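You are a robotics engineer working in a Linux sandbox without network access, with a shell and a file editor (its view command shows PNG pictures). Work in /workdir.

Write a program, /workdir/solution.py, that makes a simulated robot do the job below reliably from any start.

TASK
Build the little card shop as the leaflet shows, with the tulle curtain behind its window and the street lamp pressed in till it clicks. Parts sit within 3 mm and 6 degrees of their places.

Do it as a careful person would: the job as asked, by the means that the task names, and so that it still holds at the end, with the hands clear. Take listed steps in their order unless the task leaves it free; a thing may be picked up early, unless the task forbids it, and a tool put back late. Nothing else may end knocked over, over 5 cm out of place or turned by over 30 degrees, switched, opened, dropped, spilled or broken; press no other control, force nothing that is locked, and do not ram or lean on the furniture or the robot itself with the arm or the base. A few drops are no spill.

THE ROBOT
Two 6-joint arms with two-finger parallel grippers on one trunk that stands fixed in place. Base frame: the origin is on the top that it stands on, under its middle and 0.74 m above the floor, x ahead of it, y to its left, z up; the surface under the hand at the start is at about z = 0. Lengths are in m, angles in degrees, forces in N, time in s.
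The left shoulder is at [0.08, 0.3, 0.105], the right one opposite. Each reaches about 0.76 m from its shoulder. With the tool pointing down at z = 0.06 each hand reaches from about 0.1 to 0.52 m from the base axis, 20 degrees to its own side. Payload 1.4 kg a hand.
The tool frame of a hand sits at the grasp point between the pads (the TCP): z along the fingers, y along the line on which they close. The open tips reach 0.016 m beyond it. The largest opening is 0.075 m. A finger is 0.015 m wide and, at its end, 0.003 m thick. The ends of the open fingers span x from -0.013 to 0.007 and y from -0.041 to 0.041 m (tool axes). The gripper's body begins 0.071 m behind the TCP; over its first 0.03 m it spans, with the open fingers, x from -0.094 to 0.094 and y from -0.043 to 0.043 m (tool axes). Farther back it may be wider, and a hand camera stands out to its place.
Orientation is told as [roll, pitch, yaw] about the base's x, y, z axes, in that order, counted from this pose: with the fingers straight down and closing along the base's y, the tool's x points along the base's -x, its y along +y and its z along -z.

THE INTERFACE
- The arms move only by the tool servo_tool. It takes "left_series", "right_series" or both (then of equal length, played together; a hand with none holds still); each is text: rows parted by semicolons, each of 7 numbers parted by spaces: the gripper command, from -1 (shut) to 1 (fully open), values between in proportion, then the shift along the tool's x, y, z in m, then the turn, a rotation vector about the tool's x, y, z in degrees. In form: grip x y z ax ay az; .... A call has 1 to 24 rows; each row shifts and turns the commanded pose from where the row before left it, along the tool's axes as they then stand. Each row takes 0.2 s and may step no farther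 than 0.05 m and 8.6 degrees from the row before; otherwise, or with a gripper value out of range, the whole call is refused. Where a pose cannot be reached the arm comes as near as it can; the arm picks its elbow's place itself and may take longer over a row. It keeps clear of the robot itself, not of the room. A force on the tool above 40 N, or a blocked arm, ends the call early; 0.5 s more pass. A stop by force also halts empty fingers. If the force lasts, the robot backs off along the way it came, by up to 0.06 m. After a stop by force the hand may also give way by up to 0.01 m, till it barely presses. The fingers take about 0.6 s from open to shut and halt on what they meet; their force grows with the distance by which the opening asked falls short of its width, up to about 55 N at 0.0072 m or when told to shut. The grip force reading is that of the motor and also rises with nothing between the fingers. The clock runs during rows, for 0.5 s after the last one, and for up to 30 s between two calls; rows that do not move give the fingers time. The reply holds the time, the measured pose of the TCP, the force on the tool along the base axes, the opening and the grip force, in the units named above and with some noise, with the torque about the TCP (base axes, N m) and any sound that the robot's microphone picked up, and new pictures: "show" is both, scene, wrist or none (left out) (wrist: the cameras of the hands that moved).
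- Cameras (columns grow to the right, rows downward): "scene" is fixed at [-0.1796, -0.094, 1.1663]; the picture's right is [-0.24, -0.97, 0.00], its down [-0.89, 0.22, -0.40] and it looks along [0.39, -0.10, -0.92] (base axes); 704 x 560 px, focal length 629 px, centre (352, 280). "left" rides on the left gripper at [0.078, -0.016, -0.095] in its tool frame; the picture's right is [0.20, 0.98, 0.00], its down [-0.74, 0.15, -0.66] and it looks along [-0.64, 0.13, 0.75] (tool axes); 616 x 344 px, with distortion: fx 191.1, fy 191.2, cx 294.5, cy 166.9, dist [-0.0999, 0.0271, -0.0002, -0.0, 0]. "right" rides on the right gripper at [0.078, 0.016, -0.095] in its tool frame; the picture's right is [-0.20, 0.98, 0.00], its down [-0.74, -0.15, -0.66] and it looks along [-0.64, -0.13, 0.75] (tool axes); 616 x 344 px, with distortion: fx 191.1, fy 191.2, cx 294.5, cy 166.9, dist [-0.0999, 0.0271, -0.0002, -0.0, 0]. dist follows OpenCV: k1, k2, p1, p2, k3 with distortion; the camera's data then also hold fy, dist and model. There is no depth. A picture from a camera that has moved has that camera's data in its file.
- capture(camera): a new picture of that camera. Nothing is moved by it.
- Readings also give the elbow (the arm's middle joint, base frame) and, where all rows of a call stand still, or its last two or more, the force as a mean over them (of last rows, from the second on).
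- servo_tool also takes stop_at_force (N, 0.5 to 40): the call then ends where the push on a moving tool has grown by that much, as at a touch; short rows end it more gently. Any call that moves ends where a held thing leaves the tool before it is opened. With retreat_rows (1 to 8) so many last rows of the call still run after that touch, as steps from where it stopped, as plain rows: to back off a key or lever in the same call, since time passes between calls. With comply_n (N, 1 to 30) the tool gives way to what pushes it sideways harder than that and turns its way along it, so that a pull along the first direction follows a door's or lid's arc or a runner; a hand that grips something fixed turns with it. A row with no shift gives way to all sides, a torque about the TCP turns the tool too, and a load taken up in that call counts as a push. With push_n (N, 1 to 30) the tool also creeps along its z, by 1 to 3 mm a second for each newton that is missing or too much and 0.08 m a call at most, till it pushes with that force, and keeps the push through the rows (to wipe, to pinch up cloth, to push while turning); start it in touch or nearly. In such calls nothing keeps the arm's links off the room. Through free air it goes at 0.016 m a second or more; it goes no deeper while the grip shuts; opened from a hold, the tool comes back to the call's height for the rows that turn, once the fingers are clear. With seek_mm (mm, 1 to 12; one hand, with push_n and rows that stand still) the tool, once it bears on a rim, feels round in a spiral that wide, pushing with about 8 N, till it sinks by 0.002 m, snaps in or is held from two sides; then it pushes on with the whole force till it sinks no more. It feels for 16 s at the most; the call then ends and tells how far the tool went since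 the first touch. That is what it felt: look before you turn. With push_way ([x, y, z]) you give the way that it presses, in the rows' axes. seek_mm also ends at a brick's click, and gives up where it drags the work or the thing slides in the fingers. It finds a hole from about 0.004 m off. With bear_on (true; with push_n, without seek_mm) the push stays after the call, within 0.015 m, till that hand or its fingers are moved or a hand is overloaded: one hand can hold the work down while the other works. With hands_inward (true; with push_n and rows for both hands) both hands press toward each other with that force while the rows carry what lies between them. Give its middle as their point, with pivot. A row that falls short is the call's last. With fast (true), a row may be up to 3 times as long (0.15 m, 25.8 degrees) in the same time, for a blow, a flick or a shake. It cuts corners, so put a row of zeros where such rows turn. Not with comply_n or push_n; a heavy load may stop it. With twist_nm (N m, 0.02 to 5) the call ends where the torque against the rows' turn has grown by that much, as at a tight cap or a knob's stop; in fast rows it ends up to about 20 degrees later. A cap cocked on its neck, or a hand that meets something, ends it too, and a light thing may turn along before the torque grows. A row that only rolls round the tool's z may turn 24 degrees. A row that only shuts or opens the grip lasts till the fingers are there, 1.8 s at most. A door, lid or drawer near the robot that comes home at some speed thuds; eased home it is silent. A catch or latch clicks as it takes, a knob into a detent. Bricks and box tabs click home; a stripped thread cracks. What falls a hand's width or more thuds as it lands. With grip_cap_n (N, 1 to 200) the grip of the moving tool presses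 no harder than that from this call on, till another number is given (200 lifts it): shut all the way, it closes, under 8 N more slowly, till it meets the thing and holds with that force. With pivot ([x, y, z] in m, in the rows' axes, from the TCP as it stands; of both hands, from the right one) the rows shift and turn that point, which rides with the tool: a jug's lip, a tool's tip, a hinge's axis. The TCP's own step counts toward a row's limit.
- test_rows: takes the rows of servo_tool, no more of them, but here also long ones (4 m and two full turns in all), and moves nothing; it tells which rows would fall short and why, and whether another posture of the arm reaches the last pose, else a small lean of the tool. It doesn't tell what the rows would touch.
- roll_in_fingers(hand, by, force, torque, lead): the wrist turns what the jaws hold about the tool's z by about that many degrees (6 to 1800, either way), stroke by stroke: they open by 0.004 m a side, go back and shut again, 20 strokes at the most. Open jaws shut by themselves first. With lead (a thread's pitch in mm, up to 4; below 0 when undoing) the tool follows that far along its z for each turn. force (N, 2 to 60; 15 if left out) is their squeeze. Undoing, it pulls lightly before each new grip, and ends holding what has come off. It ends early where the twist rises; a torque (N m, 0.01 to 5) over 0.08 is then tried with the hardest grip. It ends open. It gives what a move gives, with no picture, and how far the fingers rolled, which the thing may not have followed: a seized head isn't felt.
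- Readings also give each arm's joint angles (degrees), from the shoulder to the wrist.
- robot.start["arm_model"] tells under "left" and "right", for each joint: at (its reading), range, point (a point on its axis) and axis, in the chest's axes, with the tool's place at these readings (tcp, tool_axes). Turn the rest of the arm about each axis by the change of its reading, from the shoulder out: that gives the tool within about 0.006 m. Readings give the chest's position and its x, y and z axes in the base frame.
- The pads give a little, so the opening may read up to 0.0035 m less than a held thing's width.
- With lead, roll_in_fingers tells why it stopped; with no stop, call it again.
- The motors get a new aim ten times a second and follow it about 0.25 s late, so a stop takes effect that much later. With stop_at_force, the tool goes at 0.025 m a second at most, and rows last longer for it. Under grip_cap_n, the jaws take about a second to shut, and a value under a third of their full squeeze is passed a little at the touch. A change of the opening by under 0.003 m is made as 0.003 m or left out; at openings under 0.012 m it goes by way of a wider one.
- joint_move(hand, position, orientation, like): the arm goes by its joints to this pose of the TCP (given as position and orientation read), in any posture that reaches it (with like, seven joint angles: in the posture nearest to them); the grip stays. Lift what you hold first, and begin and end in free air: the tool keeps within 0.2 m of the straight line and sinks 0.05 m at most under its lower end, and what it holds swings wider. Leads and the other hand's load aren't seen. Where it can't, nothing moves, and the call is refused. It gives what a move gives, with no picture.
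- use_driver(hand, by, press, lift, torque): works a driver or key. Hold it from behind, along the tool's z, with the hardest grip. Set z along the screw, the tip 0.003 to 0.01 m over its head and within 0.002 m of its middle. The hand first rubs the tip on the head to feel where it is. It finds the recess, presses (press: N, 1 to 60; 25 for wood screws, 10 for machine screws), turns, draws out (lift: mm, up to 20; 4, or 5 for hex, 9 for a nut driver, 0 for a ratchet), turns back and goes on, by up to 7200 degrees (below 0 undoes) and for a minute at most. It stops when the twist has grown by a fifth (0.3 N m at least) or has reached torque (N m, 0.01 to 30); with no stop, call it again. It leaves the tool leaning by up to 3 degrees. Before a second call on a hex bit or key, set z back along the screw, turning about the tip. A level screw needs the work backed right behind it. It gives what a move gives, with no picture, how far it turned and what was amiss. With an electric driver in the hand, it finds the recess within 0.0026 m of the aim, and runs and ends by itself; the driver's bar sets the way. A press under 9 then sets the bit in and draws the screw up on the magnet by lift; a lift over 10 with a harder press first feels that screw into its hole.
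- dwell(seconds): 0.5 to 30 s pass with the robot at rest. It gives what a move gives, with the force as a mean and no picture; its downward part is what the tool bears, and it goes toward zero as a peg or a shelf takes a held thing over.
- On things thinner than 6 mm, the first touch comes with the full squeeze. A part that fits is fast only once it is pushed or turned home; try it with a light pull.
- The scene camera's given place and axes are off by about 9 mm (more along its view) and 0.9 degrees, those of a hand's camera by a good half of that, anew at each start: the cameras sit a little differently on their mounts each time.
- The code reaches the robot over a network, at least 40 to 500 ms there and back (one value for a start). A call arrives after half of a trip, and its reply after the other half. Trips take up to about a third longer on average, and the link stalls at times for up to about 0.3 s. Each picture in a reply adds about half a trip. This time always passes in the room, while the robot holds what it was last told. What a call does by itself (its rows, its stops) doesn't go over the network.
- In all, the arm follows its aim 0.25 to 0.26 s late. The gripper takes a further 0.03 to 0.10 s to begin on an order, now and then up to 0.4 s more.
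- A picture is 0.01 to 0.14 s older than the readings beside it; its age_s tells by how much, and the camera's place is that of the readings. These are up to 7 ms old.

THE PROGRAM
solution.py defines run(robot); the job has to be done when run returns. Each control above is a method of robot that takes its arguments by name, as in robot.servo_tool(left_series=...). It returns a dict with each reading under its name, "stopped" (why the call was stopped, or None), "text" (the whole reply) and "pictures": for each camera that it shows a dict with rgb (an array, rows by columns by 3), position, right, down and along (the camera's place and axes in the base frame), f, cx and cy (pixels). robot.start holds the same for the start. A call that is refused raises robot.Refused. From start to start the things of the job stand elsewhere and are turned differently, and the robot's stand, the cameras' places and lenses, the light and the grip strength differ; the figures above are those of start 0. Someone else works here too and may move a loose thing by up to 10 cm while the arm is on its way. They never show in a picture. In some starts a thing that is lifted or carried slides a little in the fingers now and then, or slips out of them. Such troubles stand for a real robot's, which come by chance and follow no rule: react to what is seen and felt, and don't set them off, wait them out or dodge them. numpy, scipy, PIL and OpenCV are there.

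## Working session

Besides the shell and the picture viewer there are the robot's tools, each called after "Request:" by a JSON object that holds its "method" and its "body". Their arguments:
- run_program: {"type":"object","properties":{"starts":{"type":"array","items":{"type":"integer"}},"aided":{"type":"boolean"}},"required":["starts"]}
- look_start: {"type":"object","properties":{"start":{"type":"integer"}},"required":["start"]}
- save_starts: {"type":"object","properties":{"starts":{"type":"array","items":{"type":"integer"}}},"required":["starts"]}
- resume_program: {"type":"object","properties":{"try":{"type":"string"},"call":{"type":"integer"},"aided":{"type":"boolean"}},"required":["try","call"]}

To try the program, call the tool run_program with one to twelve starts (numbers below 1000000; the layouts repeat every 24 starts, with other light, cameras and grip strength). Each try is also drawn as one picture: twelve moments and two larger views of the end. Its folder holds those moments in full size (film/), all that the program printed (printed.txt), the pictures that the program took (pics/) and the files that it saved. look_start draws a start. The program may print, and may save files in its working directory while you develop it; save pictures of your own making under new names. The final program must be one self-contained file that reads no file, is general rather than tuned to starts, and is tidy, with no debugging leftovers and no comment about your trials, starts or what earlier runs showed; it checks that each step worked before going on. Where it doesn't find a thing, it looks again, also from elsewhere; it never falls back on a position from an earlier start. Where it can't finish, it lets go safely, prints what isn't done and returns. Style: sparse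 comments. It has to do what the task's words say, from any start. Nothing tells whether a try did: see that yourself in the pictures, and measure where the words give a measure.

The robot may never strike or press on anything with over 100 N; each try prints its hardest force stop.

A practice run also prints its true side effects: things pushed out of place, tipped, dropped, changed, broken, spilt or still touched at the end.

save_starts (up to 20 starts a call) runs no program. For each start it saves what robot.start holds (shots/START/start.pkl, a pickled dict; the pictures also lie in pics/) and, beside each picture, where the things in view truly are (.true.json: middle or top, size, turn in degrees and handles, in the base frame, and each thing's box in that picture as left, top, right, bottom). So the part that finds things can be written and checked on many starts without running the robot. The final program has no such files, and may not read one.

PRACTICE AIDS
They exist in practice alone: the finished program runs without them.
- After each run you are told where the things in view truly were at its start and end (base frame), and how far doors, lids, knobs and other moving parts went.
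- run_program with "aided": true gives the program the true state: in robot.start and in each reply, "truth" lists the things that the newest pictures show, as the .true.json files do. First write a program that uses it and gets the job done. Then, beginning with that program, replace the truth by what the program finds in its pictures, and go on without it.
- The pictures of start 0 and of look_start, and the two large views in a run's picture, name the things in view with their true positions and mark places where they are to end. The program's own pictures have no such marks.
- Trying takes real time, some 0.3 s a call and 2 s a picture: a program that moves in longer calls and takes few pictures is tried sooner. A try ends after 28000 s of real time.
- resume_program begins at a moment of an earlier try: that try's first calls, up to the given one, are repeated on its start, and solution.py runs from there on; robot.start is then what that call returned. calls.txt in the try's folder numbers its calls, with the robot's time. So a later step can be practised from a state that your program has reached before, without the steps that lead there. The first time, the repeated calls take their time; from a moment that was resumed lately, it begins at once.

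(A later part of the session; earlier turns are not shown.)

```bash
cd /workdir && ./mk.sh dev/hook.py dev/x6.py && cat src/h_plan.py && sed -n 1,140p src/j_build.py
```

```text
2314 solution.py


# ---------------------------------------------------------------- choosing a grasp

def by_tips(pose):
    """Tells whether only the fingertips can get at a part: it has fallen, or stands right at the arm's foot."""
    return bool(fallen(pose) or from_base(pose) < 82)


def grasps(part, tips):
    """Poses of the TCP in a part's frame, the side and tilt of each, and how poor a hold each is."""
    step = 15 if part.round else 90 if part.shape in (COUNTER, CHIMNEY) else 180
    holds = grid([0], FALLEN[part.shape][1], [0]) if tips else np.c_[part.holds, [0] * len(part.holds)]
    if tips and part.shape.high[2] < 40:
        holds = np.vstack([holds, grid([0], [part.shape.high[2] / 2], [-90, 90])])
    side, tilt, k = grid(range(0, 360, step), span(175 if tips else 55, 5), range(len(holds))).T
    ways = np.c_[side, tilt, holds[k.astype(int)]]
    side, tilt, x, z, endwise = ways[(ways[:, 4] == 0) | (np.abs(tilt) <= step / 2)].T
    cost = np.hypot((x - x[0]) / 25, (z - z[0]) / 8).clip(max=5) + (2 * (endwise != 0) if tips else (tilt / 25) ** 2)
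    if part.shape is LAMP and not tips:
        cost += (z < LANTERN) * (tilt / 10) ** 2
    hands = turn('z', side) @ turn('x', endwise) @ turn('y', tilt) @ DOWN
    return shift(x, 0, z) @ hands @ shift(z=-11 * tips), side, tilt, cost


def width(part, grasp):
    """The part's breadth between the fingers."""
    corners = part.shape.corners
    gripped = corners[corners[:, 2] > min(grasp[2, 3] - 14, corners[:, 2].max() - 1)]
    return 2 * np.abs(apply(inv(grasp), gripped)[:, 1]).max()


def site_cost(model, obstacles, part, site, poses, rise, play):
    """How awkward each grasp is for a part at a site, with the fingers open by play."""
    sites, hands = shift(z=[0, rise]) @ site, site @ poses
    q, lean = within_reach(model, sites[:, None] @ poses, sites[:, None, :3, 3], 4)
    cost = 2 * np.exp(-model.room(q).min(0).clip(0) / 3) + 2 * lean[0] + lean[1] + (hands[:, 2, 1] / .25) ** 2
    cost += 3 * (1 - model.room(q + np.sign(q) * [0, 0, 0, 0, 0, 4]).min(0)).clip(0)
    cost[np.isnan(q).any((0, 2)) | (hands[:, 2, 2] > -.5) | (np.abs(hands[:, 2, 1]) > .4)] = np.inf
    gaps = np.round([width(part, G) + play for G in poses])
    for gap in np.unique(gaps):
        k, space = (gaps == gap) & np.isfinite(cost), Space(model, obstacles, gap)
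        if k.any():
            clear = np.minimum(space.clearance(q[0, k]), space.height(hands[k]))
            cost[k] += np.where(clear > 1, 6 * np.exp(-clear.clip(0) / 2.5), np.inf)
            cost[k] += (30 - space.from_foot(q[0, k])) / 4
    return cost


def rank_grasps(model, obstacles, part, start, depth, site):
    """(cost, grasp, site) for the ways to carry a part from start, where it sits that deep, to a site; best first."""
    poses, side, tilt, cost = grasps(part, by_tips(start))
    for grasp in part.failures:
        cost += 4 * (np.linalg.norm(vector(inv(grasp) @ poses), axis=1) < 12)
    take = cost + site_cost(model, obstacles, part, start, poses, depth + 6, part.play)
    if np.isinf(take).all():
        return []
    if part.shape is LAMP and site.depth:
        # It goes in held by its foot, with the fingertips just over the floor.
        leave = site_cost(model, obstacles, part, shift(z=6) @ site.pose, poses, 6, 11)
        leave[poses[:, 2, 3] == LANTERN] = np.inf
    else:
        leave = site_cost(model, obstacles, part, site.pose, poses, site.depth + 4, 11)
    if part.shape is POT and site.depth:
        # Held aslant, it swivels at a touch on the socket's rim.
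        leave += 7 * (np.abs(tilt) > 30)
    i, j = np.flatnonzero(np.isfinite(take)), np.flatnonzero(np.isfinite(leave))
    i, j = (index[k] for index, k in zip((i, j), np.nonzero(tilt[i, None] == tilt[j])))
    spin = side[j] - side[i]
    same = (spin * part.turns % 360 == 0) & (np.abs(turn('z', spin) @ poses[i] - poses[j]).max((1, 2)) < .1)
    i, j, spin = i[same], j[same], spin[same]
    best = np.argsort(take[i] + leave[j])
    best = best[np.sort(np.unique(i[best], return_index=True)[1])][:200]
    return [(take[i[k]] + leave[j[k]], poses[i[k]], site.turned(spin[k])) for k in best]


# ---------------------------------------------------------------- picking up and setting in

# Offsets along and across the fingers at which a mouth is felt for; the third finds its rim.
FEEL = [(0, 0), (0, 0), (0, 4.5), (0, 0), (1.6, 0), (-1.6, 0), (0, 1.4), (0, -1.4), (3.2, 0), (-3.2, 0),
        (1.6, 1.4), (-1.6, -1.4), (-1.6, 1.4), (1.6, -1.4), (3.2, 1.4), (-3.2, -1.4), (-3.2, 1.4), (3.2, -1.4),
        (4.8, 0), (-4.8, 0)]


class Handler(Bench):
    """Moves one part at a time; site is where the part in the hand is to go."""

    def __init__(self, robot):
        super().__init__(robot)
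        self.site = self.origin = self.grasp = self.grip = self.imprint = None
        self.twist, self.missing, self.unchecked = 1, [], []
        self.shaken = self.unseen = False

    def take(self, part, grasp):
        """Notes how a part lies in the fingers that have just closed on it."""
        arm = self.arm
        off = vector(inv(arm.pose) @ part.pose @ grasp)
        self.load, self.grasp, self.grip = part, grasp, arm.gap
        self.origin = Site(part.base, (0, 0, 0), 0, part.local)
        part.seated, part.dropped, part.sway = False, False, 0
        part.base, part.local = arm, frame(off * [1, 0, 1, 0, 1, 0]) @ inv(grasp)
        self.regard(arm.look())

    def regard(self, view):
        """Fits the part in the hand to a picture, and notes how it shows there."""
        part, lean, screens = self.load, 1 if self.load.round else .15, self.screens(view, self.load)
        ranges, spread = (span(3, .5), span(1, .5), 0, 0, 0, 0), (2, .6, .15, lean + .3, lean, .3)
        if part.shape is ROOF:
            ranges, spread = (span(9, 1), span(1, 1), span(4, 1), 0, 0, 0), (4, .6, 1.5, .45, .2, .4)
        shown, support = fit(part.shape, part.local, [(view, view.hand, screens)], ranges, spread, about=self.grasp)
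        self.imprint, self.unseen = Imprint(view, part.shape, shown, screens), support < .35
        self.shown = shown  # dev
        if not (part.slot or self.unseen):
            part.local = shown

    def check_load(self, view):
        self.load.local = self.imprint.follow(view, self.obstacles()) @ self.load.local
        if self.unseen:
            self.regard(view)
        elif self.load.round:
            self.check_swivel(view)

    def check_swivel(self, view):
        """A round part can swivel between the pads."""
        part, screens = self.load, self.screens(view, self.load)
        sights, ranges = [(view, view.hand, screens)], (span(3, 1.5), 0, 0, span(3, 3), span(21, 3), 0)
        as_noted = align(part.shape, part.local, sights, part.local, [.05] * 6, [1.5])[1]
        shown, support = fit(part.shape, part.local, sights, ranges, (1.5, .3, .5, 3, 8, .3), about=inv(part.local))
        if support > max(as_noted + .18 + tilt_of(inv(part.local) @ shown) / 200, .35):
            print('   SWIVEL', vector(shown @ inv(part.local)), '%.2f %.2f' % (as_noted, support))  # dev
            part.local, self.imprint = shown, Imprint(view, part.shape, shown, screens)

    def spot(self, part, views, reach):
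        """Renews the pose of a part that is about to be picked up."""
        if part.base:
            self.track(part.base, views)
        elif not self.locate(part, views, reach, reach):
            raise Astray(part)

    def approach(self, part, grasp):
        """Joint angles down to where the fingertips are just over a part, and from there on to the grasp."""
        hand = part.pose @ grasp
        way = self.way_down(hand, hand[:3, 3])
        over = self.space().height(self.arm.model.pose(way)) > apply(part.pose, part.shape.corners)[:, 2].max() + 7
        return way[over], way[over.sum() - 1:]

    def reach_for(self, part, grasp):
        arm, way = self.arm, self.approach(part, grasp)[1]
        goal, sag = arm.model.pose(way[-1]), arm.sag
        for within in (0, 2, 2.5, 3, 3.5, 4):
            if np.linalg.norm((arm.pose - goal)[:3, 3]) > within:
                arm.go(way, stop_at_force=15)
                arm.ease()
                way = arm.model.joints(straight(arm.pose, goal))
        if np.linalg.norm((arm.pose - goal)[:3, 3]) > 7:
            arm.sag = sag
            raise Trouble('the hand did not get to it')

    def straddle(self, part, grasp):
        """Lowers the open fingers astride a card that leans, so that they will close on it upright."""
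        top = shift(*grasp[:3, 3])
        point = inv(grasp) @ top
        self.hover(part, point, part.pose @ top, 22, True)
        self.track(part.base, [self.arm.look()])
        self.alight(part, point, part.pose @ top @ shift(y=part.bias), 0)
        self.arm.ease()

    def close_on(self, part, grasp, reach):
        arm, breadth = self.arm, width(part, grasp)
        arm.opening = breadth + part.play
        self.travel(self.approach(part, grasp)[0][0])
        views = [arm.look()]
        try:
            self.spot(part, views, 9)
        except Astray:
            views = self.circle_round(part.middle, 2, 150, 260)
            self.spot(part, views, 9)
            self.travel(self.approach(part, grasp)[0][0])
        arm.go(self.approach(part, grasp)[0])
        views.append(arm.look())
        in_sight = len(views[-1].outline(part.shape, part.pose, self.screens(views[-1], part))[0]) > 30
        least = .34 if part.shape is POT else .44
        if not part.base and in_sight and self.match(part, part.pose, views[-1:], 4.5, 4.5)[1] < least:
            raise Astray(part)
        self.spot(part, views, 4.5)
        reach(part, grasp)
        arm.fingers(0)
        if arm.gap < .8 or abs(arm.gap + 1 - breadth) > 1.5 + breadth / 6:
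            arm.fingers(max(breadth, arm.gap) + 11)
            self.unchecked += [part] * bool(part.base)
            raise Trouble('the fingers did not close on it')
        self.take(part, grasp)

    def lift(self, depth):
        """Draws the part in the hand out of its seat and up."""
        start = self.load.pose
        self.arm.go([self.carry_to(T) for T in straight(start, shift(z=depth + 4) @ start, 4)])
        self.rise()
        self.check_load(self.arm.look())

    def carry_to(self, pose):
        """Joint angles that bring the part in the hand to a pose."""
        return self.joints(pose @ inv(self.load.local), pose[:3, 3])

    def sight(self):
        """Renews the poses of the part in the hand and of what it goes into."""
        view = self.arm.look()
        self.check_load(view)
        if self.load.shape is not ROOF:
            self.track(self.site.host, [view])

    def line_up(self):
        """Brings the part in the hand to just over its mouth."""
        def way():
```

Request:
{"method": "run_program", "body": {"starts": [142,166,120,121,122,123,124,125], "aided": true}}

```text
start 142: the program ran to its end; ended at 1544 s after 821 calls; force stops 0; side effects: none; picture: runs/068_start142/film.png
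truly, at the start (base frame, m): shop plinth middle [0.349, -0.503, 0.051], turned -67.0 degrees; striped rear wall middle [0.443, -0.27, 0.048], turned -91.0 degrees; short side wall middle [0.274, -0.308, 0.048], turned -91.0 degrees; short side wall middle [0.331, -0.229, 0.048], turned -91.0 degrees; shop front wall middle [0.387, -0.269, 0.048], turned -91.0 degrees; tulle curtain middle [0.218, -0.307, 0.045], turned -91.0 degrees; arched gate middle [0.218, -0.217, 0.04], turned -91.0 degrees; little dress form middle [0.173, -0.736, 0.035], turned 47.0 degrees; little shop counter middle [0.014, -0.796, 0.017], turned 36.0 degrees; little rose pot middle [0.107, -0.539, 0.016], turned 146.0 degrees; little rose pot middle [0.316, -0.863, 0.016], turned -178.0 degrees; lattice roof middle [0.361, -0.741, 0.023], turned -92.0 degrees; roof sign middle [0.274, -0.223, 0.024], turned -91.0 degrees; brick chimney middle [0.244, -0.685, 0.017], turned 101.0 degrees; little street lamp middle [0.146, -0.829, 0.038], turned 77.0 degrees; slotted panel stand middle [0.329, -0.269, 0.009], turned -91.0 degrees
truly, at the end (base frame, m): shop plinth middle [0.349, -0.502, 0.051], turned -68.0 degrees; short side wall middle [0.341, -0.428, 0.058], turned -158.0 degrees; shop front wall middle [0.329, -0.51, 0.058], turned -68.0 degrees; tulle curtain middle [0.351, -0.529, 0.047], turned 113.0 degrees; arched gate middle [0.299, -0.481, 0.042], turned 111.0 degrees; little dress form middle [0.371, -0.521, 0.043], turned -64.0 degrees; little rose pot middle [0.298, -0.529, 0.024], turned 79.0 degrees; little rose pot middle [0.313, -0.567, 0.024], turned -110.0 degrees; lattice roof middle [0.368, -0.495, 0.118], turned -67.0 degrees; roof sign middle [0.361, -0.48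, 0.149], turned 114.0 degrees; brick chimney middle [0.381, -0.527, 0.148], turned 113.0 degrees; little street lamp middle [0.263, -0.45, 0.046], turned 131.0 degrees; pink house page middle [0.37, 0.415, 0.005], turned -88.0 degrees; scrapbook leaflet middle [0.579, 0.28, 0.133], turned -90.0 degrees; blue house page middle [0.37, 0.145, 0.005], turned -92.0 degrees; back cover middle [0.23, 0.28, 0.035], turned -90.0 degrees

start 166: the program ran to its end; ended at 1418 s after 838 calls; force stops 1, the hardest at 40 N; side effects: none; picture: runs/068_start166/film.png
truly, at the start (base frame, m): shop plinth middle [0.349, -0.503, 0.051], turned -67.0 degrees; striped rear wall middle [0.443, -0.27, 0.048], turned -91.0 degrees; short side wall middle [0.274, -0.308, 0.048], turned -91.0 degrees; short side wall middle [0.331, -0.229, 0.048], turned -91.0 degrees; shop front wall middle [0.387, -0.269, 0.048], turned -91.0 degrees; tulle curtain middle [0.218, -0.307, 0.045], turned -91.0 degrees; arched gate middle [0.218, -0.217, 0.04], turned -91.0 degrees; little dress form middle [0.173, -0.736, 0.035], turned 47.0 degrees; little shop counter middle [0.014, -0.796, 0.017], turned 36.0 degrees; little rose pot middle [0.107, -0.539, 0.016], turned 146.0 degrees; little rose pot middle [0.316, -0.863, 0.016], turned -178.0 degrees; lattice roof middle [0.361, -0.741, 0.023], turned -92.0 degrees; roof sign middle [0.274, -0.223, 0.024], turned -91.0 degrees; brick chimney middle [0.244, -0.685, 0.017], turned 101.0 degrees; little street lamp middle [0.146, -0.829, 0.038], turned 77.0 degrees; slotted panel stand middle [0.329, -0.269, 0.009], turned -91.0 degrees
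truly, at the end (base frame, m): shop plinth middle [0.349, -0.503, 0.051], turned -67.0 degrees; short side wall middle [0.396, -0.561, 0.058], turned 23.0 degrees; shop front wall middle [0.329, -0.511, 0.058], turned -67.0 degrees; tulle curtain middle [0.351, -0.529, 0.047], turned 112.0 degrees; arched gate middle [0.298, -0.482, 0.042], turned 114.0 degrees; little dress form middle [0.372, -0.521, 0.043], turned -63.0 degrees; little shop counter middle [0.366, -0.458, 0.025], turned 112.0 degrees; little rose pot middle [0.297, -0.531, 0.024], turned 125.0 degrees; little rose pot middle [0.313, -0.567, 0.024], turned -95.0 degrees; lattice roof middle [0.367, -0.495, 0.118], turned -68.0 degrees; roof sign middle [0.361, -0.48, 0.149], turned 111.0 degrees; brick chimney middle [0.381, -0.528, 0.148], turned 112.0 degrees; little street lamp middle [0.262, -0.452, 0.046], turned 131.0 degrees; pink house page middle [0.37, 0.415, 0.005], turned -88.0 degrees; scrapbook leaflet middle [0.579, 0.28, 0.133], turned -90.0 degrees; blue house page middle [0.37, 0.145, 0.005], turned -92.0 degrees

start 120: the program ran to its end; ended at 1695 s after 967 calls; force stops 0; side effects: none; picture: runs/068_start120/film.png
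truly, at the start (base frame, m): shop plinth middle [0.283, -0.46, 0.051], turned 77.0 degrees; striped rear wall middle [0.426, -0.176, 0.048], turned -84.0 degrees; short side wall middle [0.263, -0.232, 0.048], turned -84.0 degrees; short side wall middle [0.31, -0.147, 0.048], turned -84.0 degrees; shop front wall middle [0.37, -0.181, 0.048], turned -84.0 degrees; tulle curtain middle [0.207, -0.238, 0.045], turned -84.0 degrees; arched gate middle [0.197, -0.149, 0.04], turned -84.0 degrees; little dress form middle [0.214, -0.752, 0.035], turned -139.0 degrees; little shop counter middle [0.105, -0.516, 0.017], turned 70.0 degrees; little rose pot middle [0.427, -0.527, 0.016], turned -77.0 degrees; little rose pot middle [0.248, -0.633, 0.016], turned -7.0 degrees; lattice roof middle [0.383, -0.73, 0.023], turned 74.0 degrees; roof sign middle [0.253, -0.148, 0.024], turned -84.0 degrees; brick chimney middle [0.087, -0.613, 0.017], turned 20.0 degrees; little street lamp middle [0.149, -0.628, 0.038], turned 76.0 degrees; blue house page middle [0.37, 0.245, 0.005], turned -92.0 degrees
truly, at the end (base frame, m): shop plinth middle [0.283, -0.459, 0.051], turned 77.0 degrees; striped rear wall middle [0.223, -0.444, 0.058], turned 76.0 degrees; short side wall middle [0.247, -0.525, 0.058], turned 167.0 degrees; shop front wall middle [0.305, -0.464, 0.058], turned 77.0 degrees; tulle curtain middle [0.297, -0.436, 0.047], turned -103.0 degrees; arched gate middle [0.312, -0.505, 0.042], turned -104.0 degrees; little dress form middle [0.276, -0.431, 0.043], turned -48.0 degrees; little shop counter middle [0.242, -0.485, 0.025], turned 76.0 degrees; little rose pot middle [0.341, -0.467, 0.024], turned -150.0 degrees; little rose pot middle [0.35,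 -0.427, 0.024], turned -50.0 degrees; lattice roof middle [0.264, -0.454, 0.118], turned 78.0 degrees; roof sign middle [0.261, -0.469, 0.149], turned 78.0 degrees; brick chimney middle [0.271, -0.42, 0.148], turned 78.0 degrees; little street lamp middle [0.323, -0.551, 0.046], turned 137.0 degrees; blue house page middle [0.37, 0.245, 0.005], turned -92.0 degrees; card shop leaflet middle [0.579, -0.388, 0.133], turned -89.0 degrees

start 121: the program ran to its end; ended at 1066 s after 714 calls; force stops 0; side effects: none; picture: runs/068_start121/film.png
truly, at the start (base frame, m): shop plinth middle [0.328, -0.378, 0.051], turned -7.0 degrees; striped rear wall middle [0.435, -0.175, 0.048], turned -90.0 degrees; short side wall middle [0.267, -0.215, 0.048], turned -90.0 degrees; short side wall middle [0.323, -0.135, 0.048], turned -90.0 degrees; shop front wall middle [0.379, -0.175, 0.048], turned -90.0 degrees; tulle curtain middle [0.211, -0.215, 0.045], turned -90.0 degrees; arched gate middle [0.21, -0.125, 0.04], turned -90.0 degrees; little dress form middle [0.085, -0.629, 0.035], turned -158.0 degrees; little shop counter middle [0.104, -0.511, 0.017], turned 31.0 degrees; little rose pot middle [0.164, -0.466, 0.016], turned -161.0 degrees; little rose pot middle [0.152, -0.688, 0.016], turned 151.0 degrees; lattice roof middle [0.307, -0.584, 0.023], turned -94.0 degrees; roof sign middle [0.266, -0.13, 0.024], turned -90.0 degrees; brick chimney middle [0.372, -0.759, 0.017], turned -132.0 degrees; little street lamp middle [0.235, -0.758, 0.038], turned 58.0 degrees; blue house page middle [0.37, 0.245, 0.005], turned -92.0 degrees
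truly, at the end (base frame, m): shop plinth middle [0.328, -0.378, 0.051], turned -8.0 degrees; short side wall middle [0.259, -0.348, 0.058], turned 83.0 degrees; shop front wall middle [0.326, -0.399, 0.058], turned -7.0 degrees; tulle curtain middle [0.352, -0.389, 0.047], turned 172.0 degrees; arched gate middle [0.285, -0.412, 0.042], turned 174.0 degrees; little rose pot middle [0.366, -0.441, 0.024], turned -151.0 degrees; little rose pot middle [0.326, -0.436, 0.024], turned 71.0 degrees; lattice roof middle [0.33, -0.358, 0.118], turned -9.0 degrees; roof sign middle [0.314, -0.355, 0.149], turned 170.0 degrees; brick chimney middle [0.364, -0.363, 0.148], turned -98.0 degrees; little street lamp middle [0.241, -0.427, 0.046], turned -65.0 degrees; blue house page middle [0.37, 0.245, 0.005], turned -92.0 degrees; scrapbook leaflet middle [0.579, 0.38, 0.133], turned -90.0 degrees; back cover middle [0.23, 0.38, 0.035], turned -90.0 degrees; shop-front cover middle [0.218, 0.2, 0.006], turned -88.0 degrees; pink house page middle [0.37, 0.515, 0.005], turned -88.0 degrees

start 122: the program ran to its end; ended at 1586 s after 996 calls; force stops 0; side effects: none; picture: runs/068_start122/film.png
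truly, at the start (base frame, m): shop plinth middle [0.256, -0.348, 0.051], turned -97.0 degrees; striped rear wall middle [0.438, -0.128, 0.048], turned -90.0 degrees; short side wall middle [0.27, -0.168, 0.048], turned -90.0 degrees; short side wall middle [0.326, -0.088, 0.048], turned -90.0 degrees; shop front wall middle [0.382, -0.128, 0.048], turned -90.0 degrees; tulle curtain middle [0.214, -0.168, 0.045], turned -90.0 degrees; arched gate middle [0.212, -0.078, 0.04], turned -90.0 degrees; little shop counter middle [0.402, -0.458, 0.017], turned 118.0 degrees; little rose pot middle [0.44, -0.37, 0.016], turned 174.0 degrees; little rose pot middle [0.073, -0.577, 0.016], turned 152.0 degrees; lattice roof middle [0.381, -0.652, 0.023], turned -106.0 degrees; roof sign middle [0.268, -0.083, 0.024], turned -90.0 degrees; brick chimney middle [0.233, -0.552, 0.017], turned 106.0 degrees; little street lamp middle [0.277, -0.646, 0.038], turned 87.0 degrees; blue house page middle [0.37, 0.295, 0.005], turned -92.0 degrees; card shop leaflet middle [0.581, -0.356, 0.133], turned -87.0 degrees
truly, at the end (base frame, m): shop plinth middle [0.256, -0.348, 0.051], turned -98.0 degrees; short side wall middle [0.266, -0.422, 0.058], turned 171.0 degrees; shop front wall middle [0.235, -0.345, 0.058], turned -98.0 degrees; arched gate middle [0.223, -0.305, 0.042], turned 81.0 degrees; little rose pot middle [0.198, -0.346, 0.024], turned 137.0 degrees; little rose pot middle [0.192, -0.385, 0.024], turned -15.0 degrees; lattice roof middle [0.276, -0.351, 0.118], turned -97.0 degrees; roof sign middle [0.278, -0.336, 0.149], turned 84.0 degrees; brick chimney middle [0.272, -0.386, 0.148], turned 82.0 degrees; little street lamp middle [0.208, -0.26, 0.046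], turned 169.0 degrees; blue house page middle [0.37, 0.295, 0.005], turned -92.0 degrees; shop-front cover middle [0.218, 0.25, 0.006], turned -88.0 degrees; scrapbook leaflet middle [0.579, 0.43, 0.133], turned -90.0 degrees; brass thumb nut middle [0.27, 0.13, 0.006], turned 90.0 degrees; back cover middle [0.23, 0.43, 0.035], turned -90.0 degrees; wooden spacer bead middle [0.218, 0.14, 0.005], turned 90.0 degrees

start 123: the program ran to its end; ended at 1683 s after 1205 calls; force stops 0; side effects: none; picture: runs/068_start123/film.png
truly, at the start (base frame, m): shop plinth middle [0.2, -0.493, 0.051], turned 176.0 degrees; striped rear wall middle [0.435, -0.275, 0.048], turned -90.0 degrees; short side wall middle [0.267, -0.315, 0.048], turned -90.0 degrees; short side wall middle [0.323, -0.235, 0.048], turned -90.0 degrees; shop front wall middle [0.379, -0.275, 0.048], turned -90.0 degrees; tulle curtain middle [0.211, -0.315, 0.045], turned -90.0 degrees; arched gate middle [0.21, -0.225, 0.04], turned -90.0 degrees; little dress form middle [0.224, -0.716, 0.035], turned 14.0 degrees; little shop counter middle [0.321, -0.671, 0.017], turned -24.0 degrees; little rose pot middle [0.424, -0.438, 0.016], turned -68.0 degrees; little rose pot middle [0.432, -0.492, 0.016], turned -14.0 degrees; lattice roof middle [0.401, -0.835, 0.023], turned 90.0 degrees; roof sign middle [0.266, -0.23, 0.024], turned -90.0 degrees; brick chimney middle [0.096, -0.761, 0.017], turned 21.0 degrees; little street lamp middle [0.302, -0.727, 0.038], turned 119.0 degrees; slotted panel stand middle [0.322, -0.275, 0.009], turned -90.0 degrees
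truly, at the end (base frame, m): shop plinth middle [0.199, -0.493, 0.051], turned 175.0 degrees; short side wall middle [0.126, -0.506, 0.058], turned -95.0 degrees; shop front wall middle [0.201, -0.471, 0.058], turned 175.0 degrees; tulle curtain middle [0.174, -0.483, 0.047], turned -4.0 degrees; arched gate middle [0.24, -0.457, 0.042], turned 176.0 degrees; little dress form middle [0.172, -0.504, 0.043], turned -171.0 degrees; little shop counter middle [0.23, -0.53, 0.025], turned -5.0 degrees; little rose pot middle [0.158, -0.431, 0.024], turned -74.0 degrees; little rose pot middle [0.198, -0.434, 0.024], turned -18.0 degrees; lattice roof middle [0.198, -0.513, 0.118], turned 174.0 degrees; roof sign middle [0.214, -0.515, 0.149], turned -7.0 degrees; brick chimney middle [0.163, -0.509, 0.148], turned -6.0 degrees; little street lamp middle [0.284, -0.44, 0.046], turned 103.0 degrees; pink house page middle [0.37, 0.415, 0.005], turned -88.0 degrees; scrapbook leaflet middle [0.579, 0.28, 0.133], turned -90.0 degrees; blue house page middle [0.37, 0.145, 0.005], turned -92.0 degrees

start 124: the program ran to its end; ended at 1626 s after 1338 calls; force stops 0; side effects: none; picture: runs/068_start124/film.png
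truly, at the start (base frame, m): shop plinth middle [0.337, -0.335, 0.051], turned 175.0 degrees; striped rear wall middle [0.41, -0.138, 0.048], turned -95.0 degrees; short side wall middle [0.239, -0.164, 0.048], turned -95.0 degrees; short side wall middle [0.301, -0.089, 0.048], turned -95.0 degrees; shop front wall middle [0.354, -0.133, 0.048], turned -95.0 degrees; tulle curtain middle [0.183, -0.159, 0.045], turned -95.0 degrees; arched gate middle [0.189, -0.069, 0.04], turned -95.0 degrees; little dress form middle [0.095, -0.414, 0.035], turned 62.0 degrees; little shop counter middle [0.26, -0.564, 0.017], turned -137.0 degrees; little rose pot middle [0.145, -0.435, 0.016], turned -12.0 degrees; little rose pot middle [0.057, -0.574, 0.016], turned -46.0 degrees; lattice roof middle [0.374, -0.565, 0.023], turned 82.0 degrees; roof sign middle [0.245, -0.079, 0.024], turned -95.0 degrees; brick chimney middle [0.195, -0.534, 0.017], turned 122.0 degrees; little street lamp middle [0.194, -0.576, 0.038], turned 107.0 degrees; blue house page middle [0.37, 0.295, 0.005], turned -92.0 degrees
truly, at the end (base frame, m): shop plinth middle [0.337, -0.335, 0.051], turned 174.0 degrees; short side wall middle [0.263, -0.348, 0.058], turned 85.0 degrees; short side wall middle [0.406, -0.362, 0.058], turned -95.0 degrees; shop front wall middle [0.339, -0.314, 0.058], turned 174.0 degrees; tulle curtain middle [0.311, -0.325, 0.047], turned 174.0 degrees; arched gate middle [0.379, -0.3, 0.042], turned 176.0 degrees; little rose pot middle [0.296, -0.273, 0.024], turned 118.0 degrees; little rose pot middle [0.336, -0.277, 0.024], turned 113.0 degrees; lattice roof middle [0.335, -0.355, 0.118], turned 173.0 degrees; roof sign middle [0.35, -0.357, 0.149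], turned 173.0 degrees; little street lamp middle [0.422, -0.283, 0.046], turned -137.0 degrees; blue house page middle [0.37, 0.295, 0.005], turned -92.0 degrees; shop-front cover middle [0.218, 0.25, 0.006], turned -88.0 degrees; scrapbook leaflet middle [0.579, 0.43, 0.133], turned -90.0 degrees; brass thumb nut middle [0.27, 0.13, 0.006], turned 90.0 degrees; back cover middle [0.23, 0.43, 0.035], turned -90.0 degrees

start 125: the program ran to its end; ended at 1439 s after 842 calls; force stops 0; side effects: none; picture: runs/068_start125/film.png
truly, at the start (base frame, m): shop plinth middle [0.273, -0.293, 0.051], turned -85.0 degrees; striped rear wall middle [0.441, -0.077, 0.048], turned -92.0 degrees; short side wall middle [0.272, -0.111, 0.048], turned -92.0 degrees; short side wall middle [0.331, -0.033, 0.048], turned -92.0 degrees; shop front wall middle [0.385, -0.075, 0.048], turned -92.0 degrees; tulle curtain middle [0.216, -0.11, 0.045], turned -92.0 degrees; arched gate middle [0.218, -0.02, 0.04], turned -92.0 degrees; little dress form middle [0.436, -0.237, 0.035], turned 81.0 degrees; little shop counter middle [0.036, -0.523, 0.017], turned 68.0 degrees; little rose pot middle [0.155, -0.595, 0.016], turned 168.0 degrees; little rose pot middle [0.155, -0.358, 0.016], turned -4.0 degrees; lattice roof middle [0.374, -0.571, 0.023], turned -94.0 degrees; roof sign middle [0.273, -0.026, 0.024], turned -92.0 degrees; brick chimney middle [0.444, -0.319, 0.017], turned -46.0 degrees; little street lamp middle [0.271, -0.547, 0.038], turned 110.0 degrees; blue house page middle [0.37, 0.345, 0.005], turned -92.0 degrees
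truly, at the end (base frame, m): shop plinth middle [0.273, -0.293, 0.051], turned -87.0 degrees; striped rear wall middle [0.335, -0.289, 0.058], turned 93.0 degrees; shop front wall middle [0.251, -0.294, 0.058], turned -87.0 degrees; arched gate middle [0.232, -0.257, 0.042], turned 94.0 degrees; little rose pot middle [0.218, -0.342, 0.024], turned -174.0 degrees; little rose pot middle [0.215, -0.302, 0.024], turned -46.0 degrees; lattice roof middle [0.293, -0.292, 0.118], turned -88.0 degrees; roof sign middle [0.292, -0.276, 0.149], turned -88.0 degrees; brick chimney middle [0.294, -0.327, 0.148], turned 3.0 degrees; little street lamp middle [0.209, -0.216, 0.046], turned -44.0 degrees; blue house page middle [0.37, 0.345, 0.005], turned -92.0 degrees; brass thumb nut middle [0.27, 0.18, 0.006], turned 90.0 degrees; shop-front cover middle [0.218, 0.3, 0.006], turned -88.0 degrees; wooden spacer bead middle [0.218, 0.19, 0.005], turned 90.0 degrees; brass thumb nut middle [0.27, 0.124, 0.006], turned 90.0 degrees; scrapbook leaflet middle [0.579, 0.48, 0.133], turned -90.0 degrees
```

```bash
cd /workdir && python dev/sum.py 068
```

```text
start120 BAD curtain [1, 7, 0] t11 | The curtain redo | BAD curtain [1, 7, 0] t11 | The curtain redo | BAD curtain [0, -6, 0] t11 | The curtain redo | BAD curtain [0, -7, 0] t11 | The curtain redo | BAD curtain [0, 3, 0] t5 | The curtain redo | BAD curtain [0, 6, 0] t11 | The curtain redo | The shop is built. | t 1693.7 MB 400 cpu 62
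start121 dress form x4 | BAD sign [-1, 1, 2] t0 | The shop is built. | t 1065.1 MB 375 cpu 48
start122 !the arm would meet the | BAD curtain [0, 7, 0] t11 | The curtain redo | T:right pot: the right pot is not where it was. | The shop is built. | t 1584.2 MB 395 cpu 120
start123 BAD curtain [0, -6, 0] t11 | The curtain redo | BAD curtain [-1, -6, 0] t11 | The curtain redo | front wall x21 | T:front wall: it would not go in. | front wall x19 | The shop is built. | t 1682.7 MB 393 cpu 65
start124 lamp x4 | sign x4 | The shop is built. | t 1625.1 MB 388 cpu 169
start125 T:counter: the counter is not where it was. | BAD curtain [0, -2, 0] t4 | The curtain redo | BAD curtain [0, 7, 0] t11 | The curtain redo | BAD curtain [0, -7, 0] t11 | The curtain redo | The shop is built. | t 1437.7 MB 386 cpu 58
start142 BAD curtain [0, -6, 0] t11 | The curtain redo | BAD curtain [0, -7, 0] t11 | The curtain redo | BAD sign [-1, 0, 3] t0 | The shop is built. | t 1542.1 MB 386 cpu 54
start166 gate x6 | T:right pot: the right pot is not where it was. | !'stops so far: 1, the  | sign x4 | !'stops so far: 1, the  | BAD sign [-1, 1, 2] t0 | !'stops so far: 1, the  | The shop is built. | t 1417.2 MB 382 cpu 53
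```

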